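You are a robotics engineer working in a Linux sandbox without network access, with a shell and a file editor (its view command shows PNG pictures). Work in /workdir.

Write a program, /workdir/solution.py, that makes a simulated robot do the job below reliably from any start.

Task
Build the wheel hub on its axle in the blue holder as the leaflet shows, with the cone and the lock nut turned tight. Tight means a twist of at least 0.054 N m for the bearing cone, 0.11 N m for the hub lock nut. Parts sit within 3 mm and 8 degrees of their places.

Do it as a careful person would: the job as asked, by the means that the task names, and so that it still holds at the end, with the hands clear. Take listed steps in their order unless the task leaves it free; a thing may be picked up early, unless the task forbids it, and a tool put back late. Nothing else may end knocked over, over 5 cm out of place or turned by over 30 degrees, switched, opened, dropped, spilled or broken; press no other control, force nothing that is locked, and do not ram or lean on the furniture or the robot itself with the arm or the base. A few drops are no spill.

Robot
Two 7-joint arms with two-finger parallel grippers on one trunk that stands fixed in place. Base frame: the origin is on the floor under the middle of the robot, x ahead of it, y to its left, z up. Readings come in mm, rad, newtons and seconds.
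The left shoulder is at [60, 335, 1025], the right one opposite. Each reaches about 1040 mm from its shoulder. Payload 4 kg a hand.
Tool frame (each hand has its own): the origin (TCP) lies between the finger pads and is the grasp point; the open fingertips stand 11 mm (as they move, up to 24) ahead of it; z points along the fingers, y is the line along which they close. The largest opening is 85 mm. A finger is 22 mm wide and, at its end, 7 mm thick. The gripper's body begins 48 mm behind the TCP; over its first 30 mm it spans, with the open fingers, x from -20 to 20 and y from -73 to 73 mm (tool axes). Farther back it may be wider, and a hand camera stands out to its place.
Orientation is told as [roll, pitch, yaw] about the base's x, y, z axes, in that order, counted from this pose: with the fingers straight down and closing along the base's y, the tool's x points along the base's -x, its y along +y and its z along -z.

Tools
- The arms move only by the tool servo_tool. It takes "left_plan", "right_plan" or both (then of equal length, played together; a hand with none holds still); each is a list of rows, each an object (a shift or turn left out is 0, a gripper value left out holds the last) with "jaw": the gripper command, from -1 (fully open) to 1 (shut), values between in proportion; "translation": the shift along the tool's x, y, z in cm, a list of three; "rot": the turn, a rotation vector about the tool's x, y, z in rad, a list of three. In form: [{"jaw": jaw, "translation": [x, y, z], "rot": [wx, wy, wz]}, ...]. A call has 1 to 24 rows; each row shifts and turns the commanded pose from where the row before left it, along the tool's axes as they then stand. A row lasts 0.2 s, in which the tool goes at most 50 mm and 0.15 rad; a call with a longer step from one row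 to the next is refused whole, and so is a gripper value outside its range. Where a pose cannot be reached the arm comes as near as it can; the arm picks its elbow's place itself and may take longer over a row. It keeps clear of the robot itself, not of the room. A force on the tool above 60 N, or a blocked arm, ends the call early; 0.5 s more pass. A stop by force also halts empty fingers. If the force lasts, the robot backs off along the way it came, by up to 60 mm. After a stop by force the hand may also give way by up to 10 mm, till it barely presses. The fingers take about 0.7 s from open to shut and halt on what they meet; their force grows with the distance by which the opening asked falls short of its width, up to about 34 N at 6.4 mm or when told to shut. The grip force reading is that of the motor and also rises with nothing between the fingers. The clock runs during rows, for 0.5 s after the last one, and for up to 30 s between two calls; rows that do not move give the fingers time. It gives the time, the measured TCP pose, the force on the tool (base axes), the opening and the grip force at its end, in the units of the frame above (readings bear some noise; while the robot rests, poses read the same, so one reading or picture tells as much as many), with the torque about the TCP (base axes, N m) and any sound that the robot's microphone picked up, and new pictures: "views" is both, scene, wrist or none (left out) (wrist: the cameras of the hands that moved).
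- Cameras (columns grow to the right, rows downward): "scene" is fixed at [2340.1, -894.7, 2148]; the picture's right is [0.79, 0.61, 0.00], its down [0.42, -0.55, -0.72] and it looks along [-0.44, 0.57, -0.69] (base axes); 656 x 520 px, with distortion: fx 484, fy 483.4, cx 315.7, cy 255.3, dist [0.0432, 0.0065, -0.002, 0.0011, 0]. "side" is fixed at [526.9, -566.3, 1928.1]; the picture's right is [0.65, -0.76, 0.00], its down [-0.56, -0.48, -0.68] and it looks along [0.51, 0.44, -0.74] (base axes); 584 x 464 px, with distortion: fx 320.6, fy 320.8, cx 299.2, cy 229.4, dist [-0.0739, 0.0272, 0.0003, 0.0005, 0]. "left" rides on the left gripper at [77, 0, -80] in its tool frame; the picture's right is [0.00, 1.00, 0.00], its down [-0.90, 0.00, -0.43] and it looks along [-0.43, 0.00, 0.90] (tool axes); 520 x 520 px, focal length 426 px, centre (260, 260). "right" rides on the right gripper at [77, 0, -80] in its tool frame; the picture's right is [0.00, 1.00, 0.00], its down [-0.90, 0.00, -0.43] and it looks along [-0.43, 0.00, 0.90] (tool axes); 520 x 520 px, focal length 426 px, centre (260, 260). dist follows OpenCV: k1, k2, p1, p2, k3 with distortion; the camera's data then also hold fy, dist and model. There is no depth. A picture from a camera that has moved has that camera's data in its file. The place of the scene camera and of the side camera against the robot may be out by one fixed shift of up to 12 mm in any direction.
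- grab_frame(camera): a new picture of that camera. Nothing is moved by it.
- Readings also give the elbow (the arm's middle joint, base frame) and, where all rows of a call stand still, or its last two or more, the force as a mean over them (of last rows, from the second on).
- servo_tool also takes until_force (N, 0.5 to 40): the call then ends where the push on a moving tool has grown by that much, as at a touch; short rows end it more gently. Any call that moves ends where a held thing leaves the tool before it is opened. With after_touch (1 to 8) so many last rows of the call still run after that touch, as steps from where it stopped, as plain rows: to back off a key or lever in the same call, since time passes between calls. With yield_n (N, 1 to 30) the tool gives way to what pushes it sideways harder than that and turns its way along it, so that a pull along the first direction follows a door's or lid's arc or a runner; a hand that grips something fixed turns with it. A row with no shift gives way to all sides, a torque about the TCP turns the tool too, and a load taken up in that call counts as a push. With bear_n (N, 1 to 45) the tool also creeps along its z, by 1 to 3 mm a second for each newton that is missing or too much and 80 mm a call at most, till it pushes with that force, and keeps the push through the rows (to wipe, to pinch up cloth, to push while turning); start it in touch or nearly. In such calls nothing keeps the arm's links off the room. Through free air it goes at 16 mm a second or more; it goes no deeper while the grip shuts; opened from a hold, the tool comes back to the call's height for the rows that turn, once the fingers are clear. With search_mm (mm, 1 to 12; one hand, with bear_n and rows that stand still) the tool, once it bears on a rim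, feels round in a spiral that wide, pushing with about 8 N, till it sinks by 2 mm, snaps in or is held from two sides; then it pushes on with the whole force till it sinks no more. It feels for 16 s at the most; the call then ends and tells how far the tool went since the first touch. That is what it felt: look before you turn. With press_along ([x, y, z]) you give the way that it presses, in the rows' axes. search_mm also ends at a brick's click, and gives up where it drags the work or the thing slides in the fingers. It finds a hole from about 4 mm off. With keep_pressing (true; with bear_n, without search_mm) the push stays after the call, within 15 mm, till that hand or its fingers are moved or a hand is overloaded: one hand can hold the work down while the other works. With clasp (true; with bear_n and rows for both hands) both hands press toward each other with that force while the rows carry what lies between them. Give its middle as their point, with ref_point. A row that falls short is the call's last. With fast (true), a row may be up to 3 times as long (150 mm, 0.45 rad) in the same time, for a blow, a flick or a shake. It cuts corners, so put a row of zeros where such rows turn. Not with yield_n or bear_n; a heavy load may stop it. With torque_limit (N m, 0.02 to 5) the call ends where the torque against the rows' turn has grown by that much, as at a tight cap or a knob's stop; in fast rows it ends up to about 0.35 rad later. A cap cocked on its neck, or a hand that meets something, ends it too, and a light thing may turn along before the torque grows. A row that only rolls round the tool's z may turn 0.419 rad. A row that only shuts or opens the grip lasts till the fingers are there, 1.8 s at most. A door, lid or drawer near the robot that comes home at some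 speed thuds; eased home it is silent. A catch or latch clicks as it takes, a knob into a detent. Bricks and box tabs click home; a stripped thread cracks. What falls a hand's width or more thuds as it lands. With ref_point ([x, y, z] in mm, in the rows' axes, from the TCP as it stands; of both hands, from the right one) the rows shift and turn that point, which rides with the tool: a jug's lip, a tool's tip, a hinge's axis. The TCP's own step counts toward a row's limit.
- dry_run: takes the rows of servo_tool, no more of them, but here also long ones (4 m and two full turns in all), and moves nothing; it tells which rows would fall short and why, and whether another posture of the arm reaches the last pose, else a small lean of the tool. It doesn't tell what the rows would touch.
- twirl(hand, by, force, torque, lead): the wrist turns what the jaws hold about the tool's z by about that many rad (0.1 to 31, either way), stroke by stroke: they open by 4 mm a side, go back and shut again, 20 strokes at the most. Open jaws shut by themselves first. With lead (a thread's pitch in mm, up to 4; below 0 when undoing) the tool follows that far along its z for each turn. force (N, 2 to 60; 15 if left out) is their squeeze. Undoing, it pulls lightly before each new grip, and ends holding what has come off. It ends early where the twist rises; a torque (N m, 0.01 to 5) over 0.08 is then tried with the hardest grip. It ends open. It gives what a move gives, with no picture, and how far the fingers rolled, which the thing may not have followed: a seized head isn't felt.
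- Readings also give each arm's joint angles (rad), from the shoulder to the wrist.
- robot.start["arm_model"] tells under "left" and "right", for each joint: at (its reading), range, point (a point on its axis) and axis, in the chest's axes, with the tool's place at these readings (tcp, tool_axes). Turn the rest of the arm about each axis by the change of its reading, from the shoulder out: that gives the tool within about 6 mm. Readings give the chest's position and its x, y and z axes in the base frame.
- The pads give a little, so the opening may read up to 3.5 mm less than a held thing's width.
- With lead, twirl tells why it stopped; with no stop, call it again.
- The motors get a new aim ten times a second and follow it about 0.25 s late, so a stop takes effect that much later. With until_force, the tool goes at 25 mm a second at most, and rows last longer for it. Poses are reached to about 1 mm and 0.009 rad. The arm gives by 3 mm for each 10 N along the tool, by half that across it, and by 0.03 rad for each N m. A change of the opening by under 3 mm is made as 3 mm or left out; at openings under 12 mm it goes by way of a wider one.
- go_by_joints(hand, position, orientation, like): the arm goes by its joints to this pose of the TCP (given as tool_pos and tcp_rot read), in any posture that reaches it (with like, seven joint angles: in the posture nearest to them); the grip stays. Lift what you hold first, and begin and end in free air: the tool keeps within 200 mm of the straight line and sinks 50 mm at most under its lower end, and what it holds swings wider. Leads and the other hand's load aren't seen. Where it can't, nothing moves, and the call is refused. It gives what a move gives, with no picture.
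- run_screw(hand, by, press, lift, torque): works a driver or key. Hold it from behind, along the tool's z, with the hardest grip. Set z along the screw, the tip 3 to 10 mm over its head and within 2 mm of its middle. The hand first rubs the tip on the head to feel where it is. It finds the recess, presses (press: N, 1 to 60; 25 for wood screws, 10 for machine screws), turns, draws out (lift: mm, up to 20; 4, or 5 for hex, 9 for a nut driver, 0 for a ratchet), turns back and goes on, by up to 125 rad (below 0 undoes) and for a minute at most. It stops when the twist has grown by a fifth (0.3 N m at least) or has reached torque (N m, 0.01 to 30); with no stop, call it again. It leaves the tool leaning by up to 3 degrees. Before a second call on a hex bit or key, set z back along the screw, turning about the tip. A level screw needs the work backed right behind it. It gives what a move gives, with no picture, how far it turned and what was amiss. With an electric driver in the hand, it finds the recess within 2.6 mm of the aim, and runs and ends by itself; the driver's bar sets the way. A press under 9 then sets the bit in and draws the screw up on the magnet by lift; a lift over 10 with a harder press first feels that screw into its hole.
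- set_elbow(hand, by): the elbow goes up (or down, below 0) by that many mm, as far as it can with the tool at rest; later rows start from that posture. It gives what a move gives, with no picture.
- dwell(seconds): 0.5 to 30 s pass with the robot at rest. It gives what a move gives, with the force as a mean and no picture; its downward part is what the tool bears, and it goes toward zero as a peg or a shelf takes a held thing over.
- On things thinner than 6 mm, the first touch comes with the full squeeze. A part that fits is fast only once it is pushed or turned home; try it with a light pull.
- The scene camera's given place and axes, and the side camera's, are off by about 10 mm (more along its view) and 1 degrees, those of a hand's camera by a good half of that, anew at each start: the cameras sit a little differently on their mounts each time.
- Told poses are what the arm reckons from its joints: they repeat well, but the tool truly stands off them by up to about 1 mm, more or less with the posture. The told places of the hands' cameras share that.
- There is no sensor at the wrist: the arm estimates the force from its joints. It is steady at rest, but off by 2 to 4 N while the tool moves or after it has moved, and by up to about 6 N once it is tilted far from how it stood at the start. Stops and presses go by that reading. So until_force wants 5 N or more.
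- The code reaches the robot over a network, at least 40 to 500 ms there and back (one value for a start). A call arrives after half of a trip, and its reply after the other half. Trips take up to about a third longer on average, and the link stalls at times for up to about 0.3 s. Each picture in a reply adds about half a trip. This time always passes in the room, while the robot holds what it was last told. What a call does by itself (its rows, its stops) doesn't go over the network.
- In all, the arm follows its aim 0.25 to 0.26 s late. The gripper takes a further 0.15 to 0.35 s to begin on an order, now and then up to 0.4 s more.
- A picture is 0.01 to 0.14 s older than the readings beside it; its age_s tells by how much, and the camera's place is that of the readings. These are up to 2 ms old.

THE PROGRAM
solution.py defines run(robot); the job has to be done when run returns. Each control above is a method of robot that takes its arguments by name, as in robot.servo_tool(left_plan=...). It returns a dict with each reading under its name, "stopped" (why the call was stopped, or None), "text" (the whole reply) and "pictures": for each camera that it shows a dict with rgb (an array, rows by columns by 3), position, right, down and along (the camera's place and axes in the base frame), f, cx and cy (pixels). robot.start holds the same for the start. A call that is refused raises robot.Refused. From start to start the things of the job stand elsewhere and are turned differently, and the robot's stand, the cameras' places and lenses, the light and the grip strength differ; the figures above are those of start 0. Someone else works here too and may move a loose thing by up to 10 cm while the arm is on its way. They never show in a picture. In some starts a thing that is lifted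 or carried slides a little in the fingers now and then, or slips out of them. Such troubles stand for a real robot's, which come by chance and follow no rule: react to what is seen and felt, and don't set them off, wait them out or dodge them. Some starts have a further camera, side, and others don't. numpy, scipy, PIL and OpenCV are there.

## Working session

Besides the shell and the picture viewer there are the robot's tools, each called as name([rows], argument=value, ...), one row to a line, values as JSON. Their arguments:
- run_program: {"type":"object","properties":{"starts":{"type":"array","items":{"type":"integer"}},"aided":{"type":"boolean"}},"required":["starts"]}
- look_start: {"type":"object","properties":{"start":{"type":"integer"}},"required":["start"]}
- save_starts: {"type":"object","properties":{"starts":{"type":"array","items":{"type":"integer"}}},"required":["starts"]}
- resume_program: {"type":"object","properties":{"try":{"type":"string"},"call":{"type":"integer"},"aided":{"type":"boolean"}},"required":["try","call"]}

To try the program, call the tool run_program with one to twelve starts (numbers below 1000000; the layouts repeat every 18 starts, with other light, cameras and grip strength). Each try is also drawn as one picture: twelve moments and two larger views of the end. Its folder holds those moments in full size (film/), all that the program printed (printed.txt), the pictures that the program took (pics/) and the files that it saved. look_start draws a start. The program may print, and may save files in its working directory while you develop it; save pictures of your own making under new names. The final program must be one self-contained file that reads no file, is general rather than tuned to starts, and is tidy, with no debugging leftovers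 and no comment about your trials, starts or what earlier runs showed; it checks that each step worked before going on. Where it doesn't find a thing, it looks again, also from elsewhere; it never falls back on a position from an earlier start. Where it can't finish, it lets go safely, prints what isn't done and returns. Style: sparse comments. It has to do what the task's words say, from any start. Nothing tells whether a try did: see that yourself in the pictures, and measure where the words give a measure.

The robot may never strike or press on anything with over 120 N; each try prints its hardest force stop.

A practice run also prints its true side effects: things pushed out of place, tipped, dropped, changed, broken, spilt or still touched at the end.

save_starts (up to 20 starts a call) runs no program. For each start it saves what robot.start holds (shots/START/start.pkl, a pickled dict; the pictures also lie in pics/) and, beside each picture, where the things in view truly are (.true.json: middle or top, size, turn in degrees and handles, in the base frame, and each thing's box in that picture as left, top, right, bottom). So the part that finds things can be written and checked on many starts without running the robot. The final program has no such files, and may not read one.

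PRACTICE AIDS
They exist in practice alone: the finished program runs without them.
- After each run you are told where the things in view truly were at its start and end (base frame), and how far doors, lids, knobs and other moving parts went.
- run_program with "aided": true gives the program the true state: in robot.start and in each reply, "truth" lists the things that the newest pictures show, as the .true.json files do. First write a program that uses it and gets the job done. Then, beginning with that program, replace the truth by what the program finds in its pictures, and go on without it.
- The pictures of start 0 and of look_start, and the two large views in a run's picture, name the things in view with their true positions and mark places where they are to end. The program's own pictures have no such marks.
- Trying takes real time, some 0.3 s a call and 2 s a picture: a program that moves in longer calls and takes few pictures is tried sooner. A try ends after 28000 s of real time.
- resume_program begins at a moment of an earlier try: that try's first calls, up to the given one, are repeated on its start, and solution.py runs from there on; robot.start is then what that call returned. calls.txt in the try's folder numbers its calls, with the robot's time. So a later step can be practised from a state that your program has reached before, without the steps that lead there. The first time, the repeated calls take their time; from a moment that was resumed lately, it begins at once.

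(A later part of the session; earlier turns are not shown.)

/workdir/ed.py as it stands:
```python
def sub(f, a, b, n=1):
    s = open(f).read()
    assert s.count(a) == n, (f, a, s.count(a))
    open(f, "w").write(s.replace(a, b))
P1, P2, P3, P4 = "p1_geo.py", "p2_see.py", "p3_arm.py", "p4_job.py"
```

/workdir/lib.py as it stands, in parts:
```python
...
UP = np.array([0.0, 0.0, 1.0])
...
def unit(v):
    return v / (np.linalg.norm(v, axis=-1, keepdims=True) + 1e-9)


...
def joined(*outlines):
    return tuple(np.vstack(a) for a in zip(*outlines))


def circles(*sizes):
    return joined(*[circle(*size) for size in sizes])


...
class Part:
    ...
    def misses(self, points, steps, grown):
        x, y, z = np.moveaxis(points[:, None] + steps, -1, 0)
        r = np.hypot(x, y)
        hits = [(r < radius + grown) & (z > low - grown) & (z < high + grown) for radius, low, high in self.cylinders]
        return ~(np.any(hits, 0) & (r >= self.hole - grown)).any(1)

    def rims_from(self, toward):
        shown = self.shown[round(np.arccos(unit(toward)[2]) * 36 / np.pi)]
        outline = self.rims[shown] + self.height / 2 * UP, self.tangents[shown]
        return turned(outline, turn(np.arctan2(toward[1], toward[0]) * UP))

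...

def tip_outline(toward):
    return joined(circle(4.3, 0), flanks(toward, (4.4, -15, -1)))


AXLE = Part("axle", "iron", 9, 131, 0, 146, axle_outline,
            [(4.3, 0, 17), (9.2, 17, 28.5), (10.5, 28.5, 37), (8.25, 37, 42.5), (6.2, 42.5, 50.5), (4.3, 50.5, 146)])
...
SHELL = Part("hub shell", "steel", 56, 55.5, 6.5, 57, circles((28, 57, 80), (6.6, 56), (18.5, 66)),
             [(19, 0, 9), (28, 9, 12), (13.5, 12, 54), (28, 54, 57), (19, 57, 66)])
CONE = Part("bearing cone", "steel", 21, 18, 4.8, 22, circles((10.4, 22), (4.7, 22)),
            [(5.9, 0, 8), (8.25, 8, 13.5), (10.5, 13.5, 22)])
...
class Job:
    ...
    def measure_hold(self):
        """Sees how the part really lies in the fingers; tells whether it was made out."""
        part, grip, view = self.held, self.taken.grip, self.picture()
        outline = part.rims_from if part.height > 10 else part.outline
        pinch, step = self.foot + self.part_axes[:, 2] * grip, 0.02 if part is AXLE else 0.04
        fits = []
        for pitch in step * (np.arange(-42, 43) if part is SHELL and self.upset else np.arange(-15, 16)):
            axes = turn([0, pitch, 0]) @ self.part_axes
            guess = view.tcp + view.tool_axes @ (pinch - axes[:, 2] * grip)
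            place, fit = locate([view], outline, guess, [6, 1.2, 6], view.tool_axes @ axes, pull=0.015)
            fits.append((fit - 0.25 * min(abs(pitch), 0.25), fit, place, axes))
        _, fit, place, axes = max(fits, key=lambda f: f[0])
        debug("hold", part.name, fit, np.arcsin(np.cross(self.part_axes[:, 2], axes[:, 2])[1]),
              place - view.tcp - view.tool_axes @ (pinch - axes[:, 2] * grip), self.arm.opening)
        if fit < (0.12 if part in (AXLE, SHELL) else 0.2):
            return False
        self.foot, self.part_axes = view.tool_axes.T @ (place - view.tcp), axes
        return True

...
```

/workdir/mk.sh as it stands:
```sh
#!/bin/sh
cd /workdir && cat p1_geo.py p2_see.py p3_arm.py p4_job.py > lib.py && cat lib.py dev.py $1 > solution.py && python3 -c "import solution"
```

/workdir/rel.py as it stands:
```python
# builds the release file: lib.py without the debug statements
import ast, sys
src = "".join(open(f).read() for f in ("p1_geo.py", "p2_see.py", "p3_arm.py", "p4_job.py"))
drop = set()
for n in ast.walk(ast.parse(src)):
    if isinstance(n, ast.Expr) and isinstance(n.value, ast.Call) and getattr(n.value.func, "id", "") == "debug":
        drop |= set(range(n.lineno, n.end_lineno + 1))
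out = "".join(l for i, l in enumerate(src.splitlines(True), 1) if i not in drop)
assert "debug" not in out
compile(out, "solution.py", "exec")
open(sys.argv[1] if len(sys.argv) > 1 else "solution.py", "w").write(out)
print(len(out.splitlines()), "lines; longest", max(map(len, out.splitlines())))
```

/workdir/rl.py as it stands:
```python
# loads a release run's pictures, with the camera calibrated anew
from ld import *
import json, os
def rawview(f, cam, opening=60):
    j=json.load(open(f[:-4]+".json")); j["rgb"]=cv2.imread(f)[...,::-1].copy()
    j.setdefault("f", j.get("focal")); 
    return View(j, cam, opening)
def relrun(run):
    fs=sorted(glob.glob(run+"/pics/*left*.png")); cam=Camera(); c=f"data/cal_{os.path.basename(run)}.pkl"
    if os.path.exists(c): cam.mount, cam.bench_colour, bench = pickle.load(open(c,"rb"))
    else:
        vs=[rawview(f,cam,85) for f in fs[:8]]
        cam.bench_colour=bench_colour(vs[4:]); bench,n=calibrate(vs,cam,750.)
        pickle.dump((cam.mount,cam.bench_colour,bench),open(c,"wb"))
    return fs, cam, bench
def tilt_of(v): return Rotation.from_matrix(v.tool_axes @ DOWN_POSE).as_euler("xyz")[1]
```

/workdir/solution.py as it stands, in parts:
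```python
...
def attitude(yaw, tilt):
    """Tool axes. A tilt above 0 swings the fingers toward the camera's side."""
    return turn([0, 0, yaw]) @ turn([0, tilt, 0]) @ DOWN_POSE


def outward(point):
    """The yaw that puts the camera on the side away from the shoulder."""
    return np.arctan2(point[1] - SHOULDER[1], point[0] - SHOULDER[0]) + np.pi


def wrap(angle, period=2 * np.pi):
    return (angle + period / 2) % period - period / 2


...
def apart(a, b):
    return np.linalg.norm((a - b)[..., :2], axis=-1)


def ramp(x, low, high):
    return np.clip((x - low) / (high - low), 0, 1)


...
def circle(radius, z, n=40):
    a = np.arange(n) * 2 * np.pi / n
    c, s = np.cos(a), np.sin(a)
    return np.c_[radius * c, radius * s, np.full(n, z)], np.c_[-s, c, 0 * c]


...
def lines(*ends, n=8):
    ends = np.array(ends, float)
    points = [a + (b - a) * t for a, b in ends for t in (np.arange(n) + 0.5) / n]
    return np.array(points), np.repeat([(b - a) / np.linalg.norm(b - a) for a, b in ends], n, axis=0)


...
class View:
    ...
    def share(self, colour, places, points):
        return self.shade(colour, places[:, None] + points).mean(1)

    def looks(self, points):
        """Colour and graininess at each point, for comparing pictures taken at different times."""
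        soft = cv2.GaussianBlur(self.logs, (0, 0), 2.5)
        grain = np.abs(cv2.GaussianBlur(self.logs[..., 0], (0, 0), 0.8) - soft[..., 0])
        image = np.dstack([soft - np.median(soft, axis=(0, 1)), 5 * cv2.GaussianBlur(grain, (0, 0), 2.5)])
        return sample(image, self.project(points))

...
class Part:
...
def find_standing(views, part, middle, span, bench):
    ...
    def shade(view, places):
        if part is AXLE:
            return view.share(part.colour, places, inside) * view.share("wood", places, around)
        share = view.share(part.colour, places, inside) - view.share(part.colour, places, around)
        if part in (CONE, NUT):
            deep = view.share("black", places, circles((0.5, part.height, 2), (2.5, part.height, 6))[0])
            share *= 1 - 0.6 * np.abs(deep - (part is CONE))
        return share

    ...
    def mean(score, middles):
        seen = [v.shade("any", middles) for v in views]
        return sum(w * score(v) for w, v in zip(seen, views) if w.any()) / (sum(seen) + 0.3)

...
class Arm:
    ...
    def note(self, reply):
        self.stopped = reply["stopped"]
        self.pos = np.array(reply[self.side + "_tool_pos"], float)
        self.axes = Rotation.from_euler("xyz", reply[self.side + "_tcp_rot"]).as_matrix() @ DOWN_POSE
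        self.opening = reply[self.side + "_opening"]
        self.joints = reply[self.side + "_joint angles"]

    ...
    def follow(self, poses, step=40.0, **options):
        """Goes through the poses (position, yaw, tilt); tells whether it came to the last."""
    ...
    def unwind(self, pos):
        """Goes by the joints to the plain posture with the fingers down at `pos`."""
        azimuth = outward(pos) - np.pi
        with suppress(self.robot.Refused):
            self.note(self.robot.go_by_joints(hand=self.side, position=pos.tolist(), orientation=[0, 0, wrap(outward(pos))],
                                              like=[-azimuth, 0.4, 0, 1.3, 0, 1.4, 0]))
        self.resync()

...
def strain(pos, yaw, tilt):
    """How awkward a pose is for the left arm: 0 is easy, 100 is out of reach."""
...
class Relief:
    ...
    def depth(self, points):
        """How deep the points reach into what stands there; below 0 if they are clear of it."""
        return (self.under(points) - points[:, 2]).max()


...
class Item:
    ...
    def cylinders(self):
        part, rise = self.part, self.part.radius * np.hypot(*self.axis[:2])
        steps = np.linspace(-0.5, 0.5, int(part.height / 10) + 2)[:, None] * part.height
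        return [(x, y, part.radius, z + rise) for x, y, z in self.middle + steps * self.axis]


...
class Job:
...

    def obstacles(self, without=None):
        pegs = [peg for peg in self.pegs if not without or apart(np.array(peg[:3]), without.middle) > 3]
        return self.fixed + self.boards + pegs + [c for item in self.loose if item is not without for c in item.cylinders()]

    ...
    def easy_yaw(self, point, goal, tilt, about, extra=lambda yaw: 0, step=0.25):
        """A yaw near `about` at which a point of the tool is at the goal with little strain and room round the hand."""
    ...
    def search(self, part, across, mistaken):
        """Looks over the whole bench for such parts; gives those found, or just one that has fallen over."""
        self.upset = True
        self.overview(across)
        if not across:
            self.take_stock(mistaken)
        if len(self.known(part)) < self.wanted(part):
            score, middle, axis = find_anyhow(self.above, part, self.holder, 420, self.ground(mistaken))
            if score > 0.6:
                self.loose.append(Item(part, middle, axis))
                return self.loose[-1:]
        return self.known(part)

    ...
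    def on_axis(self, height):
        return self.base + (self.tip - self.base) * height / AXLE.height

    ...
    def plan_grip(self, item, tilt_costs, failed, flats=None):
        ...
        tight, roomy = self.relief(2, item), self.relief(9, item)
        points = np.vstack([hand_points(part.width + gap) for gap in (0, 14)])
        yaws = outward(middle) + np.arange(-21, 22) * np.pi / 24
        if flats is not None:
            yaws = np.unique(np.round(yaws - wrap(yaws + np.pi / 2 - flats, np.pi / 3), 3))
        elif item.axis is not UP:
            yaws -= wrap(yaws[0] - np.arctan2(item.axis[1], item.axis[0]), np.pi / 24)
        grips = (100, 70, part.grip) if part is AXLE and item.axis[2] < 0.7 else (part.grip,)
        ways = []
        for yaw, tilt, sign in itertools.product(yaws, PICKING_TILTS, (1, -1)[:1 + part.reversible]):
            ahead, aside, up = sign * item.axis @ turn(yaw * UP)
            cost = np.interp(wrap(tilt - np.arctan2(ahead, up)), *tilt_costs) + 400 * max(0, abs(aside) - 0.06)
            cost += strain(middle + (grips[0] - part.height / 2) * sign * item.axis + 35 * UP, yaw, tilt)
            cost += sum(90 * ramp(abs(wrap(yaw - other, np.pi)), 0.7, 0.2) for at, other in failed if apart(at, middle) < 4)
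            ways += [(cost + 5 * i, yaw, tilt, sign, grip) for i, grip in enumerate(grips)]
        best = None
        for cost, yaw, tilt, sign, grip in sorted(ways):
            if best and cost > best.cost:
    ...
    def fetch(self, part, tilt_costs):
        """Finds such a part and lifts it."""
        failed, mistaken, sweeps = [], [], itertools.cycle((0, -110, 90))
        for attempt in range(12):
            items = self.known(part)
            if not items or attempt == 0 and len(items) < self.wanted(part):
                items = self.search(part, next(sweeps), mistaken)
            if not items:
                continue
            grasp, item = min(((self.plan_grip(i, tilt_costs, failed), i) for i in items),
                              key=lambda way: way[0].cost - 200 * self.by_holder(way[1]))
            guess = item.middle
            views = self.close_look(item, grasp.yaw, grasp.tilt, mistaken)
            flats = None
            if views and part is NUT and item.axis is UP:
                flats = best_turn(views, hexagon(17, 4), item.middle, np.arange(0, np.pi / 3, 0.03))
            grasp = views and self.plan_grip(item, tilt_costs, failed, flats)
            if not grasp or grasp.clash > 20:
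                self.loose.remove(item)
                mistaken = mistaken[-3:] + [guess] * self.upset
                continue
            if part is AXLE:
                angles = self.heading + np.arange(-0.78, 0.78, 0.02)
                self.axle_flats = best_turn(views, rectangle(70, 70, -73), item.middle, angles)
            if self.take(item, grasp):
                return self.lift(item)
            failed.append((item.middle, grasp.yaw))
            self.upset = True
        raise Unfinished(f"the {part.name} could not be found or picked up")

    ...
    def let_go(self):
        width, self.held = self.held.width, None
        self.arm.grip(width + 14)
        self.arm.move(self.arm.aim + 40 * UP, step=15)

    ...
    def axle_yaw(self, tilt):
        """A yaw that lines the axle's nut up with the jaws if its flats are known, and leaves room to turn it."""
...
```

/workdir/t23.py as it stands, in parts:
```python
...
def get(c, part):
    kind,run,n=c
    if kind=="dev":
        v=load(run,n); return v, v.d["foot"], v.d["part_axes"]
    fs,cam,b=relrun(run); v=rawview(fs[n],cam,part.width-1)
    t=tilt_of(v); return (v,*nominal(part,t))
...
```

```bash
cd /workdir && python3 t23.py SHELL; python3 t23.py AXLE | cut -c1-90
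```

```text
033_start3006 237 t+1.64 | now p+0.00 f0.19 m0.065 | persp p+0.00 f0.19 m0.066 | d20 p+0.00 f0.17 m0.070 | d40 p+0.00 f0.17 m0.064
033_start3006 239 t+1.64 | now p+0.00 f0.16 m0.058 | persp p+0.00 f0.16 m0.062 | d20 p+0.00 f0.15 m0.053 | d40 p+0.00 f0.14 m0.048
033_start3006 241 t+1.64 | now p+0.00 f0.16 m0.060 | persp p+0.00 f0.16 m0.062 | d20 p+0.00 f0.15 m0.055 | d40 p+0.00 f0.15 m0.051
033_start3006 264 t+1.02 | now p+0.04 f0.28 m0.077 | persp p+0.04 f0.38 m0.144 | d20 p+0.08 f0.32 m0.037 | d40 p+0.08 f0.30 m0.038
033_start3007 173 t+0.47 | now p+0.00 f0.32 m0.091 | persp p+0.00 f0.41 m0.092 | d20 p+0.00 f0.37 m0.090 | d40 p+0.00 f0.34 m0.062
033_start3009 148 t+0.46 | now p+0.00 f0.28 m0.107 | persp p-0.04 f0.37 m0.118 | d20 p-0.04 f0.34 m0.082 | d40 p-0.04 f0.31 m0.053
033_start3014 209 t+0.65 | now p+0.00 f0.29 m0.014 | persp p+0.00 f0.44 m0.069 | d20 p+0.00 f0.42 m0.062 | d40 p+0.00 f0.40 m0.057
033_start3020 227 t+1.07 | now p+0.00 f0.37 m0.151 | persp p+0.00 f0.44 m0.156 | d20 p+0.00 f0.39 m0.132 | d40 p+0.00 f0.35 m0.082
033_start3022 187 t-0.65 | now p+0.04 f0.24 m0.075 | persp p+0.04 f0.26 m0.078 | d20 p+0.04 f0.28 m0.094 | d40 p+0.08 f0.32 m0.098
033_start3023 196 t+0.47 | now p+0.00 f0.27 m0.072 | persp p+0.00 f0.36 m0.051 | d20 p-0.04 f0.33 m0.047 | d40 p-0.04 f0.31 m0.020
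034_start4000 159 t+0.47 | now p+0.04 f0.26 m0.033 | persp p-0.04 f0.39 m0.067 | d20 p-0.04 f0.35 m0.066 | d40 p-0.04 f0.32 m0.066
034_start4003 131 t+0.47 | now p+0.04 f0.16 m0.015 | persp p-0.04 f0.22 m0.033 | d20 p-0.04 f0.20 m0.033 | d40 p-0.08 f0.21 m0.027
034_start4003 133 t+0.47 | now p+0.04 f0.19 m0.047 | persp p+0.04 f0.26 m0.044 | d20 p+0.04 f0.22 m0.033 | d40 p+0.04 f0.20 m0.024
034_start4003 135 t+0.47 | now p+0.04 f0.20 m0.045 | persp p+0.04 f0.26 m0.052 | d20 p+0.04 f0.23 m0.046 | d40 p+0.04 f0.20 m0.025
034_start4003 155 t+0.47 | now p+0.04 f0.17 m0.028 | persp p-0.04 f0.22 m0.039 | d20 p+0.00 f0.19 m0.037 | d40 p-0.08 f0.23 m0.035
034_start4003 157 t+0.47 | now p+0.04 f0.17 m0.043 | persp p+0.00 f0.22 m0.041 | d20 p+0.00 f0.18 m0.025 | d40 p+0.00 f0.16 m0.013
034_start4003 159 t+0.47 | now p+0.04 f0.17 m0.034 | persp p+0.00 f0.22 m0.037 | d20 p+0.00 f0.19 m0.024 | d40 p+0.00 f0.16 m0.013
034_start4003 180 t+0.48 | now p+0.00 f0.18 m0.040 | persp p+0.00 f0.22 m0.055 | d20 p+0.00 f0.20 m0.034 | d40 p-0.08 f0.23 m0.036
034_start4003 182 t+0.48 | now p+0.00 f0.21 m0.050 | persp p+0.00 f0.26 m0.052 | d20 p+0.00 f0.21 m0.024 | d40 p-0.28 f0.25 m0.004
034_start4003 184 t+0.48 | now p+0.00 f0.20 m0.053 | persp p+0.00 f0.25 m0.054 | d20 p+0.00 f0.21 m0.036 | d40 p+0.00 f0.18 m0.018
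034_start4003 206 t+0.47 | now p+0.00 f0.18 m0.047 | persp p+0.00 f0.21 m0.056 | d20 p-0.08 f0.23 m0.025 | d40 p-0.08 f0.26 m0.062
034_start4003 208 t+0.47 | now p+0.00 f0.20 m0.057 | persp p+0.00 f0.25 m0.075 | d20 p+0.00 f0.20 m0.032 | d40 p+0.00 f0.19 m0.008
034_start4003 210 t+0.47 | now p+0.00 f0.23 m0.056 | persp p+0.00 f0.28 m0.067 | d20 p+0.00 f0.24 m0.042 | d40 p+0.00 f0.21 m0.014
034_start4003 233 t+0.48 | now p+0.04 f0.18 m0.030 | persp p-0.04 f0.22 m0.033 | d20 p+0.00 f0.20 m0.042 | d40 p+0.00 f0.19 m0.037
034_start4003 235 t+0.48 | now p+0.04 f0.19 m0.040 | persp p+0.00 f0.21 m0.039 | d20 p+0.04 f0.19 m0.020 | d40 p+0.04 f0.17 m0.015
034_start4003 237 t+0.48 | now p+0.04 f0.19 m0.035 | persp p-0.04 f0.22 m0.047 | d20 p+0.04 f0.19 m0.026 | d40 p+0.04 f0.18 m0.021
034_start4003 256 t+0.47 | now p+0.00 f0.18 m0.049 | persp p+0.00 f0.23 m0.060 | d20 p+0.00 f0.20 m0.047 | d40 p-0.08 f0.25 m0.059
034_start4003 258 t+0.47 | now p+0.00 f0.19 m0.050 | persp p+0.00 f0.24 m0.056 | d20 p+0.00 f0.20 m0.039 | d40 p+0.00 f0.17 m0.022
034_start4003 260 t+0.47 | now p+0.00 f0.18 m0.044 | persp p+0.00 f0.24 m0.045 | d20 p+0.00 f0.20 m0.031 | d40 p+0.00 f0.17 m0.014
034_start4003 279 t+0.46 | now p+0.00 f0.18 m0.038 | persp p+0.00 f0.21 m0.031 | d20 p-0.08 f0.22 m0.017 | d40 p-0.08 f0.25 m0.056
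034_start4003 281 t+0.46 | now p+0.00 f0.19 m0.047 | persp p+0.00 f0.23 m0.031 | d20 p+0.00 f0.19 m0.016 | d40 p-0.04 f0.18 m0.028
034_start4003 283 t+0.46 | now p+0.00 f0.18 m0.042 | persp p+0.00 f0.23 m0.033 | d20 p+0.00 f0.19 m0.020 | d40 p-0.04 f0.18 m0.026
034_start4003 304 t+0.46 | now p+0.00 f0.17 m0.034 | persp p+0.00 f0.20 m0.058 | d20 p+0.00 f0.19 m0.049 | d40 p-0.08 f0.23 m0.037
034_start4003 306 t+0.46 | now p+0.00 f0.20 m0.055 | persp p+0.00 f0.26 m0.067 | d20 p+0.00 f0.21 m0.049 | d40 p+0.00 f0.19 m0.011
034_start4003 308 t+0.46 | now p+0.00 f0.22 m0.043 | persp p+0.00 f0.29 m0.090 | d20 p+0.00 f0.24 m0.055 | d40 p+0.00 f0.21 m0.012
034_start4009 245 t+0.47 | now p+0.00 f0.27 m0.093 | persp p+0.00 f0.33 m0.081 | d20 p+0.00 f0.30 m0.081 | d40 p+0.00 f0.27 m0.038
034_start4010 183 t+1.06 | now p+0.00 f0.33 m0.138 | persp p+0.00 f0.38 m0.152 | d20 p+0.00 f0.33 m0.062 | d40 p+0.00 f0.30 m0.000
034_start4012 160 t+0.47 | now p-0.04 f0.27 m0.037 | persp p-0.04 f0.38 m0.097 | d20 p-0.04 f0.34 m0.088 | d40 p-0.04 f0.33 m0.071
034_start4013 158 t+1.83 | now p+0.00 f0.17 m0.080 | persp p+0.00 f0.18 m0.090 | d20 p+0.00 f0.16 m0.083 | d40 p+0.00 f0.16 m0.077
034_start4013 160 t+1.83 | now p+0.00 f0.17 m0.080 | persp p+0.00 f0.17 m0.092 | d20 p+0.00 f0.16 m0.084 | d40 p+0.00 f0.15 m0.076
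034_start4013 188 t+1.04 | now p-0.04 f0.23 m0.092 | persp p-0.04 f0.27 m0.088 | d20 p-0.04 f0.24 m0.057 | d40 p+0.08 f0.23 m0.003
040_start5005 126 t+0.47 | now p+0.00 f0.34 m0.087 | persp p+0.00 f0.44 m0.062 | d20 p+0.00 f0.39 m0.069 | d40 p+0.00 f0.36 m0.060
040_start5016 152 t+0.48 | now p+0.00 f0.25 m0.079 | persp p+0.00 f0.31 m0.080 | d20 p+0.00 f0.27 m0.054 | d40 p-0.04 f0.27 m0.041
040_start5031 129 t+0.47 | now p+0.00 f0.31 m0.078 | persp p+0.00 f0.39 m0.069 | d20 p+0.00 f0.35 m0.069 | d40 p+0.00 f0.32 m0.059
040_start5049 124 t+0.47 | now p+0.00 f0.28 m0.052 | persp p-0.04 f0.40 m0.075 | d20 p-0.04 f0.35 m0.061 | d40 p-0.04 f0.32 m0.048
040_start5065 136 t+0.47 | now p+0.00 f0.31 m0.066 | persp p-0.04 f0.42 m0.087 | d20 p-0.04 f0.38 m0.071 | d40 p-0.04 f0.35 m0.043
040_start5073 163 t+0.46 | now p+0.00 f0.29 m0.050 | persp p-0.04 f0.41 m0.075 | d20 p-0.04 f0.37 m0.067 | d40 p-0.04 f0.35 m0.055
040_start5075 129 t+0.47 | now p+0.00 f0.32 m0.103 | persp p+0.00 f0.40 m0.072 | d20 p+0.00 f0.36 m0.081 | d40 p+0.00 f0.32 m0.084
040_start5085 128 t+0.47 | now p+0.00 f0.26 m0.034 | persp p-0.08 f0.38 m0.052 | d20 p-0.04 f0.33 m0.049 | d40 p-0.08 f0.31 m0.023
041_start6000 29 t+0.46 | now p+0.00 f0.30 m0.106 | persp p+0.00 f0.38 m0.110 | d20 p+0.00 f0.35 m0.105 | d40 p+0.00 f0.31 m0.071
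041_start6002 29 t+0.46 | now p+0.00 f0.30 m0.087 | persp p+0.00 f0.37 m0.081 | d20 p+0.00 f0.34 m0.074 | d40 p+0.00 f0.31 m0.066
041_start6003 29 t+0.47 | now p+0.04 f0.29 m0.056 | persp p-0.04 f0.42 m0.113 | d20 p-0.04 f0.38 m0.105 | d40 p-0.04 f0.35 m0.093
041_start6005 29 t+0.46 | now p+0.00 f0.29 m0.072 | persp p+0.00 f0.36 m0.110 | d20 p-0.04 f0.33 m0.066 | d40 p-0.04 f0.32 m0.050
041_start6007 29 t+0.47 | now p+0.00 f0.31 m0.083 | persp p+0.00 f0.38 m0.102 | d20 p+0.00 f0.35 m0.059 | d40 p+0.00 f0.32 m0.017
042_start6009 29 t+0.47 | now p+0.00 f0.31 m0.096 | persp p+0.00 f0.40 m0.115 | d20 p+0.00 f0.35 m0.083 | d40 p+0.00 f0.32 m0.055
042_start6010 29 t+0.47 | now p+0.00 f0.25 m0.060 | persp p-0.04 f0.38 m0.104 | d20 p-0.04 f0.33 m0.070 | d40 p-0.04 f0.30 m0.035
042_start6011 29 t+0.46 | now p+0.00 f0.30 m0.113 | persp p+0.00 f0.36 m0.053 | d20 p+0.00 f0.32 m0.067 | d40 p+0.00 f0.29 m0.072
042_start6012 29 t+0.46 | now p+0.00 f0.28 m0.081 | persp p-0.04 f0.38 m0.110 | d20 p-0.04 f0.34 m0.068 | d40 p-0.04 f0.31 m0.031
042_start6014 29 t+0.46 | now p+0.00 f0.34 m0.128 | persp p+0.00 f0.44 m0.147 | d20 p+0.00 f0.39 m0.119 | d40 p+0.00 f0.35 m0.086
042_start6015 29 t+0.46 | now p+0.00 f0.32 m0.105 | persp p+0.00 f0.39 m0.084 | d20 p+0.00 f0.35 m0.085 | d40 p+0.00 f0.31 m0.055
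033_start3006 43 t-0.00 | now p+0.00 f0.42 m0.185 | persp p+0.00 f0.43 m0.189 | d20 p+0.00
033_start3007 43 t+0.00 | now p+0.00 f0.42 m0.156 | persp p+0.00 f0.42 m0.163 | d20 p+0.00
033_start3009 54 t+0.00 | now p+0.00 f0.43 m0.167 | persp p+0.00 f0.44 m0.169 | d20 p+0.00
033_start3014 43 t-0.00 | now p+0.00 f0.44 m0.190 | persp p+0.00 f0.44 m0.191 | d20 p+0.00
033_start3020 64 t+0.00 | now p+0.00 f0.42 m0.181 | persp p+0.00 f0.43 m0.182 | d20 p+0.00
033_start3022 43 t+0.00 | now p+0.00 f0.46 m0.217 | persp p+0.00 f0.47 m0.214 | d20 p+0.00
033_start3023 68 t+0.00 | now p+0.00 f0.41 m0.169 | persp p+0.00 f0.41 m0.169 | d20 p+0.00
034_start4000 39 t+0.00 | now p+0.00 f0.37 m0.104 | persp p+0.00 f0.37 m0.103 | d20 p+0.00
034_start4003 39 t-0.00 | now p+0.04 f0.30 m0.108 | persp p+0.04 f0.30 m0.106 | d20 p+0.04
034_start4009 43 t-0.00 | now p+0.00 f0.42 m0.183 | persp p+0.00 f0.42 m0.177 | d20 p+0.00
034_start4010 64 t+0.00 | now p+0.00 f0.38 m0.179 | persp p+0.00 f0.38 m0.177 | d20 p+0.00
034_start4012 39 t-0.00 | now p+0.00 f0.41 m0.189 | persp p+0.00 f0.41 m0.180 | d20 p+0.00
034_start4013 43 t+0.00 | now p+0.00 f0.43 m0.208 | persp p+0.00 f0.44 m0.209 | d20 p+0.00
040_start5005 39 t+0.00 | now p+0.00 f0.44 m0.206 | persp p+0.00 f0.44 m0.203 | d20 p+0.00
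040_start5016 41 t-0.00 | now p+0.00 f0.45 m0.216 | persp p+0.00 f0.45 m0.214 | d20 p+0.00
040_start5031 39 t+0.00 | now p+0.00 f0.41 m0.175 | persp p+0.00 f0.42 m0.175 | d20 p+0.00
040_start5049 39 t-0.00 | now p+0.00 f0.41 m0.162 | persp p+0.00 f0.41 m0.163 | d20 p+0.00
040_start5065 43 t-0.00 | now p+0.00 f0.37 m0.157 | persp p+0.00 f0.37 m0.157 | d20 p+0.00
040_start5073 41 t-0.00 | now p+0.00 f0.46 m0.220 | persp p+0.00 f0.46 m0.216 | d20 p+0.00
040_start5075 43 t-0.00 | now p+0.00 f0.44 m0.221 | persp p+0.00 f0.44 m0.224 | d20 p+0.00
040_start5085 39 t+0.00 | now p+0.00 f0.39 m0.152 | persp p+0.00 f0.40 m0.159 | d20 p+0.00
041_start6000 14 t-0.00 | now p+0.00 f0.43 m0.208 | persp p+0.00 f0.43 m0.208 | d20 p+0.00
041_start6002 14 t-0.01 | now p+0.00 f0.42 m0.183 | persp p+0.00 f0.42 m0.183 | d20 p+0.00
041_start6003 14 t-0.00 | now p+0.00 f0.42 m0.158 | persp p+0.00 f0.42 m0.157 | d20 p+0.00
041_start6005 14 t-0.00 | now p+0.00 f0.43 m0.181 | persp p+0.00 f0.43 m0.181 | d20 p+0.00
041_start6007 14 t-0.00 | now p+0.00 f0.45 m0.215 | persp p+0.00 f0.45 m0.203 | d20 p+0.00
042_start6009 14 t-0.01 | now p+0.00 f0.42 m0.187 | persp p+0.00 f0.43 m0.184 | d20 p+0.00
042_start6010 14 t-0.00 | now p+0.00 f0.42 m0.208 | persp p+0.00 f0.43 m0.206 | d20 p+0.00
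042_start6011 14 t-0.01 | now p+0.00 f0.43 m0.221 | persp p+0.00 f0.42 m0.218 | d20 p+0.00
042_start6012 14 t-0.01 | now p+0.00 f0.40 m0.156 | persp p+0.00 f0.40 m0.146 | d20 p+0.00
042_start6014 14 t-0.00 | now p+0.00 f0.45 m0.193 | persp p+0.00 f0.45 m0.192 | d20 p+0.00
042_start6015 14 t-0.01 | now p+0.00 f0.42 m0.161 | persp p+0.00 f0.42 m0.157 | d20 p+0.00
```

```bash
cd /workdir && python3 - <<'EOF'
from ed import *
sub(P2, '''def tip_outline(toward):''', '''def cone_outline(toward):
    """The rims, with more weight on the two ends of the bore: they show best how the cone leans."""
    points, tangents = circles((CONE.hole, 0), (CONE.hole, CONE.height))
    rays = np.arange(0.5, 60, 0.5)[:, None] * unit(toward - points)[:, None]
    shown = CONE.misses(points - CONE.height / 2 * UP, rays, -0.3)
    return joined(CONE.rims_from(toward), (points[shown], tangents[shown]))


def tip_outline(toward):''')
sub(P4, '''        outline = part.rims_from if part.height > 10 else part.outline
''', '''        outline = {AXLE: AXLE.rims_from, SHELL: SHELL.rims_from, CONE: cone_outline}.get(part, part.outline)
''')
EOF
./mk.sh; python3 rel.py; sed -e 's/for label,o in .*/for label,o in (("now",part.rims_from),("new",cone_outline),("d40",lambda t:persp(D2,t))):/' t23.py > t24.py; python3 t24.py CONE
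```

```text
1316 lines; longest 128
033_start3007 301 t+2.61 | now p-0.04 f0.45 m0.077 | new p-0.04 f0.47 m0.107 | d40 p-0.04 f0.48 m0.108
033_start3007 303 t+2.65 | now p+0.00 f0.46 m0.106 | new p+0.00 f0.49 m0.120 | d40 p+0.00 f0.50 m0.122
033_start3007 320 t+0.80 | now p+0.04 f0.41 m0.084 | new p+0.04 f0.45 m0.143 | d40 p+0.04 f0.45 m0.143
033_start3014 329 t+0.47 | now p+0.00 f0.59 m0.132 | new p+0.00 f0.64 m0.162 | d40 p+0.00 f0.64 m0.146
033_start3020 44 t+0.00 | now p+0.00 f0.49 m0.099 | new p+0.00 f0.61 m0.094 | d40 p+0.00 f0.61 m0.083
033_start3020 46 t+0.00 | now p+0.00 f0.50 m0.123 | new p+0.00 f0.62 m0.110 | d40 p+0.00 f0.62 m0.100
033_start3020 568 t+1.52 | now p+0.00 f0.49 m0.169 | new p+0.00 f0.56 m0.168 | d40 p+0.00 f0.55 m0.156
033_start3022 314 t+0.65 | now p+0.00 f0.36 m0.007 | new p+0.00 f0.45 m0.080 | d40 p+0.00 f0.51 m0.115
033_start3023 315 t-2.28 | now p-0.04 f0.46 m0.031 | new p-0.04 f0.47 m0.124 | d40 p-0.04 f0.46 m0.127
033_start3023 317 t-2.24 | now p+0.00 f0.48 m0.050 | new p+0.00 f0.48 m0.139 | d40 p+0.00 f0.47 m0.145
033_start3023 370 t+0.78 | now p+0.00 f0.39 m0.095 | new p+0.00 f0.45 m0.104 | d40 p+0.00 f0.47 m0.069
034_start4000 340 t+0.47 | now p+0.00 f0.49 m0.075 | new p+0.00 f0.58 m0.144 | d40 p+0.00 f0.60 m0.138
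034_start4009 370 t+0.47 | now p+0.00 f0.54 m0.085 | new p+0.00 f0.60 m0.153 | d40 p+0.00 f0.60 m0.147
034_start4010 44 t-0.00 | now p+0.00 f0.44 m0.107 | new p+0.00 f0.55 m0.097 | d40 p+0.00 f0.55 m0.082
034_start4010 46 t-0.00 | now p-0.04 f0.49 m0.139 | new p+0.00 f0.59 m0.118 | d40 p+0.00 f0.59 m0.109
034_start4010 324 t+0.47 | now p+0.00 f0.43 m0.083 | new p+0.00 f0.51 m0.124 | d40 p+0.00 f0.53 m0.119
034_start4013 276 t+0.47 | now p+0.00 f0.47 m0.064 | new p+0.00 f0.55 m0.128 | d40 p+0.00 f0.56 m0.116
040_start5005 218 t+0.25 | now p+0.00 f0.50 m0.095 | new p+0.00 f0.48 m0.108 | d40 p+0.00 f0.48 m0.109
040_start5016 241 t+0.77 | now p-0.12 f0.40 m0.067 | new p-0.12 f0.48 m0.098 | d40 p-0.12 f0.50 m0.079
040_start5031 224 t+0.47 | now p+0.00 f0.57 m0.070 | new p+0.00 f0.58 m0.102 | d40 p+0.00 f0.59 m0.097
040_start5049 216 t+0.47 | now p+0.00 f0.55 m0.116 | new p+0.00 f0.62 m0.171 | d40 p+0.00 f0.64 m0.168
040_start5065 229 t+0.47 | now p+0.00 f0.53 m0.073 | new p+0.00 f0.59 m0.106 | d40 p+0.00 f0.60 m0.117
040_start5073 258 t+0.47 | now p+0.00 f0.58 m0.101 | new p+0.00 f0.66 m0.157 | d40 p+0.00 f0.68 m0.156
040_start5075 215 t+0.47 | now p+0.00 f0.53 m0.109 | new p+0.00 f0.59 m0.129 | d40 p+0.00 f0.60 m0.146
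040_start5085 229 t+0.47 | now p+0.00 f0.55 m0.070 | new p+0.00 f0.54 m0.072 | d40 p-0.04 f0.56 m0.069
041_start6000 44 t+0.47 | now p+0.00 f0.55 m0.113 | new p+0.00 f0.59 m0.163 | d40 p+0.00 f0.59 m0.154
041_start6002 44 t+0.47 | now p-0.04 f0.56 m0.067 | new p+0.00 f0.59 m0.120 | d40 p+0.00 f0.60 m0.128
041_start6003 44 t+0.47 | now p+0.00 f0.50 m0.119 | new p+0.00 f0.53 m0.145 | d40 p+0.00 f0.54 m0.121
041_start6005 44 t+0.47 | now p+0.00 f0.45 m0.068 | new p+0.00 f0.53 m0.134 | d40 p+0.00 f0.53 m0.111
041_start6007 44 t+0.46 | now p-0.04 f0.55 m0.047 | new p+0.00 f0.58 m0.107 | d40 p+0.00 f0.59 m0.091
042_start6009 44 t+0.46 | now p-0.04 f0.55 m0.048 | new p+0.00 f0.59 m0.111 | d40 p-0.04 f0.61 m0.112
042_start6010 44 t+0.65 | now p+0.00 f0.32 m0.010 | new p+0.00 f0.43 m0.045 | d40 p+0.00 f0.49 m0.084
042_start6011 44 t+0.46 | now p+0.00 f0.51 m0.078 | new p+0.00 f0.55 m0.102 | d40 p+0.00 f0.56 m0.095
042_start6012 44 t+0.47 | now p-0.04 f0.50 m0.089 | new p+0.00 f0.57 m0.147 | d40 p+0.00 f0.57 m0.121
042_start6014 44 t+0.46 | now p+0.00 f0.38 m0.089 | new p+0.00 f0.46 m0.136 | d40 p+0.00 f0.47 m0.116
042_start6015 44 t+0.46 | now p-0.04 f0.43 m0.066 | new p+0.00 f0.46 m0.126 | d40 p+0.00 f0.47 m0.120
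041_start6006 44 t+0.64 | now p-0.12 f0.43 m0.006 | new p+0.00 f0.47 m0.062 | d40 p+0.00 f0.50 m0.096
```

```bash
cd /workdir && python3 - <<'EOF'
from ed import *
sub(P4, '''        self.upset = True
        self.let_go()
        return near
''', '''        print(f"The {self.held.name} slipped out of the fingers.")
        self.upset = True
        self.let_go()
        return near
''')
sub(P4, '''            if not grasp or grasp.clash > 20:
                self.loose.remove(item)
''', '''            if not grasp or grasp.clash > 20:
                print(f"The {part.name} is not to be had where it was seen; looking again.")
                self.loose.remove(item)
''')
sub(P4, '''            failed.append((item.middle, grasp.yaw))
''', '''            print(f"The {part.name} was not picked up; looking again.")
            failed.append((item.middle, grasp.yaw))
''')
EOF
./mk.sh; python3 rel.py; awk 'length>122 {print FILENAME": "FNR": "length}' solution.py; python3 - <<'EOF'
import ast,collections
src=open('/workdir/solution.py').read(); t=ast.parse(src)
# unused locals / functions
names=collections.Counter(n.id for n in ast.walk(t) if isinstance(n,ast.Name) and isinstance(n.ctx,ast.Load))
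attrs=collections.Counter(n.attr for n in ast.walk(t) if isinstance(n,ast.Attribute) and isinstance(n.ctx,ast.Load))
for n in ast.walk(t):
    if isinstance(n,(ast.FunctionDef,ast.ClassDef)) and not names[n.name] and not attrs[n.name] and n.name not in("__init__","run"): print("unused def",n.name)
    if isinstance(n,ast.FunctionDef):
        st={m.id for m in ast.walk(n) if isinstance(m,ast.Name) and isinstance(m.ctx,ast.Store)}|{a.arg for a in n.args.args}
        ld={m.id for m in ast.walk(n) if isinstance(m,ast.Name) and isinstance(m.ctx,ast.Load)}
        if st-ld-{"_","self"}: print(n.name, st-ld-{"_","self"})
for n in ast.walk(t):
    if isinstance(n,ast.Attribute) and isinstance(n.ctx,ast.Store) and not attrs[n.attr]: print("unused attr",n.attr)
for n in t.body:
    if isinstance(n,ast.Assign):
        for m in n.targets:
            if isinstance(m,ast.Name) and not names[m.id]: print("unused const",m.id)
EOF
grep -n "#" solution.py
```

```text
1319 lines; longest 128
solution.py: 467: 124
solution.py: 554: 124
solution.py: 675: 124
solution.py: 946: 124
solution.py: 1070: 123
solution.py: 1123: 128
solution.py: 1138: 126
solution.py: 1197: 127
16:# At this tilt the camera looks straight down, and the axle passes between it and the gripper's body.
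20:# Geometry
65:# An outline is a pair of arrays: points, and the direction of the edge at each.
109:# Seeing
325:# The parts. Heights count from a part's foot.
415:# Parts stand on the bench, on a board or plate, or on a peg.
485:# Moving
615:# The job
617:# Each step: the part, the height of its foot over the axle's lower end once it is on, the height at which
618:# the fingers let it go, and how much too high it may then show.
621:# The turns that bring a part home at 1 mm a turn, the twist that is asked for, and the least that will do.
623:# Tilts of the hand, and what it costs to hold a part upright at each: for the holder, for a place far down
624:# the axle, or for one near its tip. Above 100 the part has to be put down and taken anew.
668:        # Once a part has been missed or dropped, parts are no longer taken to stand upright.
671:    # Getting about
754:    # Finding things
920:    # Picking up
1027:    # Handling the held part
1154:    # The steps
```

```bash
cd /workdir && awk 'length>120 {print FNR": "$0}' solution.py
```

```text
102:     return lines(*[(s * r * side + low * UP, s * r * side + high * UP) for r, low, high in spans for s in (-1, 1)], n=12)
466:     disc, halo = circles((part.width * 0.4, 0, 8), (part.width * 0.25, 0, 4))[0], circle(part.width * 0.75 + 6, 0, 12)[0]
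467:     odds = mean(lambda v: v.share(part.colour, spots, disc) - 1.3 + 1.3 * v.share("not " + part.colour, spots, halo), spots)
554:             self.note(self.robot.go_by_joints(hand=self.side, position=pos.tolist(), orientation=[0, 0, wrap(outward(pos))],
675:         return self.fixed + self.boards + pegs + [c for item in self.loose if item is not without for c in item.cylinders()]
836:         others = [(x, y, r + 3, z + 15) for item in self.loose if item is not without for x, y, r, z in item.cylinders()]
946:             cost += sum(90 * ramp(abs(wrap(yaw - other, np.pi)), 0.7, 0.2) for at, other in failed if apart(at, middle) < 4)
958:                     extra += np.interp(clash, [-0.6, 3, 20, 100], [0, 80, 400, 800]) + 15 * ramp(roomy.depth(hand), 0, 20)
1070:         arm.follow([(arm.aim + s, arm.yaw, arm.tilt) for s in spiral], bear_n=6, press_along=(-UP @ arm.aim_axes).tolist())
1123:             return sum(strain(self.base + 20 * UP - attitude(y, tilt) @ self.foot, y, tilt) for y in (yaw - 0.5, yaw + 0.5)) / 2
1127:         about = outward(self.base) + wrap(self.taken.yaw + self.heading - self.axle_flats - outward(self.base), np.pi / 3)
1138:             yaw = self.axle_yaw(tilt) if part is AXLE else self.easy_yaw(self.foot, self.on_axis(release), tilt, self.hub_yaw)
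1197:         change = np.median([np.linalg.norm(a.looks(points) - b.looks(points), axis=1) for a, b in zip(before, self.hub_views)])
```

```bash
cd /workdir && python3 - <<'EOF'
from ed import *
sub(P1, '''    return lines(*[(s * r * side + low * UP, s * r * side + high * UP) for r, low, high in spans for s in (-1, 1)], n=12)
''', '''    ends = [(s * r * side + low * UP, s * r * side + high * UP) for r, low, high in spans for s in (-1, 1)]
    return lines(*ends, n=12)
''')
sub(P2, '''    disc, halo = circles((part.width * 0.4, 0, 8), (part.width * 0.25, 0, 4))[0], circle(part.width * 0.75 + 6, 0, 12)[0]
    odds = mean(lambda v: v.share(part.colour, spots, disc) - 1.3 + 1.3 * v.share("not " + part.colour, spots, halo), spots)
''', '''    disc = circles((part.width * 0.4, 0, 8), (part.width * 0.25, 0, 4))[0]
    halo, other = circle(part.width * 0.75 + 6, 0, 12)[0], "not " + part.colour
    odds = mean(lambda v: v.share(part.colour, spots, disc) - 1.3 + 1.3 * v.share(other, spots, halo), spots)
''')
sub(P3, '''        azimuth = outward(pos) - np.pi
        with suppress(self.robot.Refused):
            self.note(self.robot.go_by_joints(hand=self.side, position=pos.tolist(), orientation=[0, 0, wrap(outward(pos))],
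                                              like=[-azimuth, 0.4, 0, 1.3, 0, 1.4, 0]))
''', '''        yaw = outward(pos)
        with suppress(self.robot.Refused):
            self.note(self.robot.go_by_joints(hand=self.side, position=pos.tolist(), orientation=[0, 0, wrap(yaw)],
                                              like=[np.pi - yaw, 0.4, 0, 1.3, 0, 1.4, 0]))
''')
sub(P4, '''        return self.fixed + self.boards + pegs + [c for item in self.loose if item is not without for c in item.cylinders()]
''', '''        return self.fixed + self.boards + pegs + self.loose_cylinders(without)
''')
sub(P4, '''    def obstacles(self, without=None):
''', '''    def loose_cylinders(self, without):
        return [c for item in self.loose if item is not without for c in item.cylinders()]

    def obstacles(self, without=None):
''')
sub(P4, '''        others = [(x, y, r + 3, z + 15) for item in self.loose if item is not without for x, y, r, z in item.cylinders()]
''', '''        others = [(x, y, r + 3, z + 15) for x, y, r, z in self.loose_cylinders(without)]
''')
sub(P4, '''            cost += sum(90 * ramp(abs(wrap(yaw - other, np.pi)), 0.7, 0.2) for at, other in failed if apart(at, middle) < 4)
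''', '''            cost += sum(90 * ramp(abs(wrap(yaw - other, np.pi)), 0.7, 0.2) for other in failed_yaws)
''')
sub(P4, '''        ways = []
        for yaw, tilt, sign in''', '''        ways, failed_yaws = [], [yaw for at, yaw in failed if apart(at, middle) < 4]
        for yaw, tilt, sign in''')
sub(P4, '''                    extra += np.interp(clash, [-0.6, 3, 20, 100], [0, 80, 400, 800]) + 15 * ramp(roomy.depth(hand), 0, 20)
''', '''                    extra += np.interp(clash, [-0.6, 3, 20, 100], [0, 80, 400, 800])
                    extra += 15 * ramp(roomy.depth(hand), 0, 20)
''')
sub(P4, '''        arm.follow([(arm.aim + s, arm.yaw, arm.tilt) for s in spiral], bear_n=6, press_along=(-UP @ arm.aim_axes).tolist())
''', '''        down = (-UP @ arm.aim_axes).tolist()
        arm.follow([(arm.aim + s, arm.yaw, arm.tilt) for s in spiral], bear_n=6, press_along=down)
''')
sub(P4, '''            return sum(strain(self.base + 20 * UP - attitude(y, tilt) @ self.foot, y, tilt) for y in (yaw - 0.5, yaw + 0.5)) / 2
''', '''            return np.mean([strain(self.base + 20 * UP - attitude(y, tilt) @ self.foot, y, tilt)
                            for y in (yaw - 0.5, yaw + 0.5)])
''')
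sub(P4, '''        about = outward(self.base) + wrap(self.taken.yaw + self.heading - self.axle_flats - outward(self.base), np.pi / 3)
''', '''        lined_up = self.taken.yaw + self.heading - self.axle_flats
        about = outward(self.base) + wrap(lined_up - outward(self.base), np.pi / 3)
''')
sub(P4, '''            yaw = self.axle_yaw(tilt) if part is AXLE else self.easy_yaw(self.foot, self.on_axis(release), tilt, self.hub_yaw)
''', '''            if part is AXLE:
                yaw = self.axle_yaw(tilt)
            else:
                yaw = self.easy_yaw(self.foot, self.on_axis(release), tilt, self.hub_yaw)
''')
sub(P4, '''        change = np.median([np.linalg.norm(a.looks(points) - b.looks(points), axis=1) for a, b in zip(before, self.hub_views)])
''', '''        change = np.median([np.linalg.norm(a.looks(points) - b.looks(points), axis=1)
                            for a, b in zip(before, self.hub_views)])
''')
EOF
./mk.sh; python3 rel.py; python3 -c "import solution"; diff old/rel_v41.py solution.py; cp solution.py old/rel_v43.py
```

```text
1332 lines; longest 120
102c102,103
<     return lines(*[(s * r * side + low * UP, s * r * side + high * UP) for r, low, high in spans for s in (-1, 1)], n=12)
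---
>     ends = [(s * r * side + low * UP, s * r * side + high * UP) for r, low, high in spans for s in (-1, 1)]
>     return lines(*ends, n=12)
388a390,397
> def cone_outline(toward):
>     """The rims, with more weight on the two ends of the bore: they show best how the cone leans."""
>     points, tangents = circles((CONE.hole, 0), (CONE.hole, CONE.height))
>     rays = np.arange(0.5, 60, 0.5)[:, None] * unit(toward - points)[:, None]
>     shown = CONE.misses(points - CONE.height / 2 * UP, rays, -0.3)
>     return joined(CONE.rims_from(toward), (points[shown], tangents[shown]))
> 
> 
458,459c467,469
<     disc, halo = circles((part.width * 0.4, 0, 8), (part.width * 0.25, 0, 4))[0], circle(part.width * 0.75 + 6, 0, 12)[0]
<     odds = mean(lambda v: v.share(part.colour, spots, disc) - 1.3 + 1.3 * v.share("not " + part.colour, spots, halo), spots)
---
>     disc = circles((part.width * 0.4, 0, 8), (part.width * 0.25, 0, 4))[0]
>     halo, other = circle(part.width * 0.75 + 6, 0, 12)[0], "not " + part.colour
>     odds = mean(lambda v: v.share(part.colour, spots, disc) - 1.3 + 1.3 * v.share(other, spots, halo), spots)
544c554
<         azimuth = outward(pos) - np.pi
---
>         yaw = outward(pos)
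546,547c556,557
<             self.note(self.robot.go_by_joints(hand=self.side, position=pos.tolist(), orientation=[0, 0, wrap(outward(pos))],
<                                               like=[-azimuth, 0.4, 0, 1.3, 0, 1.4, 0]))
---
>             self.note(self.robot.go_by_joints(hand=self.side, position=pos.tolist(), orientation=[0, 0, wrap(yaw)],
>                                               like=[np.pi - yaw, 0.4, 0, 1.3, 0, 1.4, 0]))
664a675,677
>     def loose_cylinders(self, without):
>         return [c for item in self.loose if item is not without for c in item.cylinders()]
> 
667c680
<         return self.fixed + self.boards + pegs + [c for item in self.loose if item is not without for c in item.cylinders()]
---
>         return self.fixed + self.boards + pegs + self.loose_cylinders(without)
828c841
<         others = [(x, y, r + 3, z + 15) for item in self.loose if item is not without for x, y, r, z in item.cylinders()]
---
>         others = [(x, y, r + 3, z + 15) for x, y, r, z in self.loose_cylinders(without)]
933c946
<         ways = []
---
>         ways, failed_yaws = [], [yaw for at, yaw in failed if apart(at, middle) < 4]
938c951
<             cost += sum(90 * ramp(abs(wrap(yaw - other, np.pi)), 0.7, 0.2) for at, other in failed if apart(at, middle) < 4)
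---
>             cost += sum(90 * ramp(abs(wrap(yaw - other, np.pi)), 0.7, 0.2) for other in failed_yaws)
950c963,964
<                     extra += np.interp(clash, [-0.6, 3, 20, 100], [0, 80, 400, 800]) + 15 * ramp(roomy.depth(hand), 0, 20)
---
>                     extra += np.interp(clash, [-0.6, 3, 20, 100], [0, 80, 400, 800])
>                     extra += 15 * ramp(roomy.depth(hand), 0, 20)
972a987
>                 print(f"The {part.name} is not to be had where it was seen; looking again.")
980a996
>             print(f"The {part.name} was not picked up; looking again.")
1033c1049
<         outline = part.rims_from if part.height > 10 else part.outline
---
>         outline = {AXLE: AXLE.rims_from, SHELL: SHELL.rims_from, CONE: cone_outline}.get(part, part.outline)
1060c1076,1077
<         arm.follow([(arm.aim + s, arm.yaw, arm.tilt) for s in spiral], bear_n=6, press_along=(-UP @ arm.aim_axes).tolist())
---
>         down = (-UP @ arm.aim_axes).tolist()
>         arm.follow([(arm.aim + s, arm.yaw, arm.tilt) for s in spiral], bear_n=6, press_along=down)
1104a1122
>         print(f"The {self.held.name} slipped out of the fingers.")
1112c1130,1131
<             return sum(strain(self.base + 20 * UP - attitude(y, tilt) @ self.foot, y, tilt) for y in (yaw - 0.5, yaw + 0.5)) / 2
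---
>             return np.mean([strain(self.base + 20 * UP - attitude(y, tilt) @ self.foot, y, tilt)
>                             for y in (yaw - 0.5, yaw + 0.5)])
1116c1135,1136
<         about = outward(self.base) + wrap(self.taken.yaw + self.heading - self.axle_flats - outward(self.base), np.pi / 3)
---
>         lined_up = self.taken.yaw + self.heading - self.axle_flats
>         about = outward(self.base) + wrap(lined_up - outward(self.base), np.pi / 3)
1127c1147,1150
<             yaw = self.axle_yaw(tilt) if part is AXLE else self.easy_yaw(self.foot, self.on_axis(release), tilt, self.hub_yaw)
---
>             if part is AXLE:
>                 yaw = self.axle_yaw(tilt)
>             else:
>                 yaw = self.easy_yaw(self.foot, self.on_axis(release), tilt, self.hub_yaw)
1186c1209,1210
<         change = np.median([np.linalg.norm(a.looks(points) - b.looks(points), axis=1) for a, b in zip(before, self.hub_views)])
---
>         change = np.median([np.linalg.norm(a.looks(points) - b.looks(points), axis=1)
>                             for a, b in zip(before, self.hub_views)])
```

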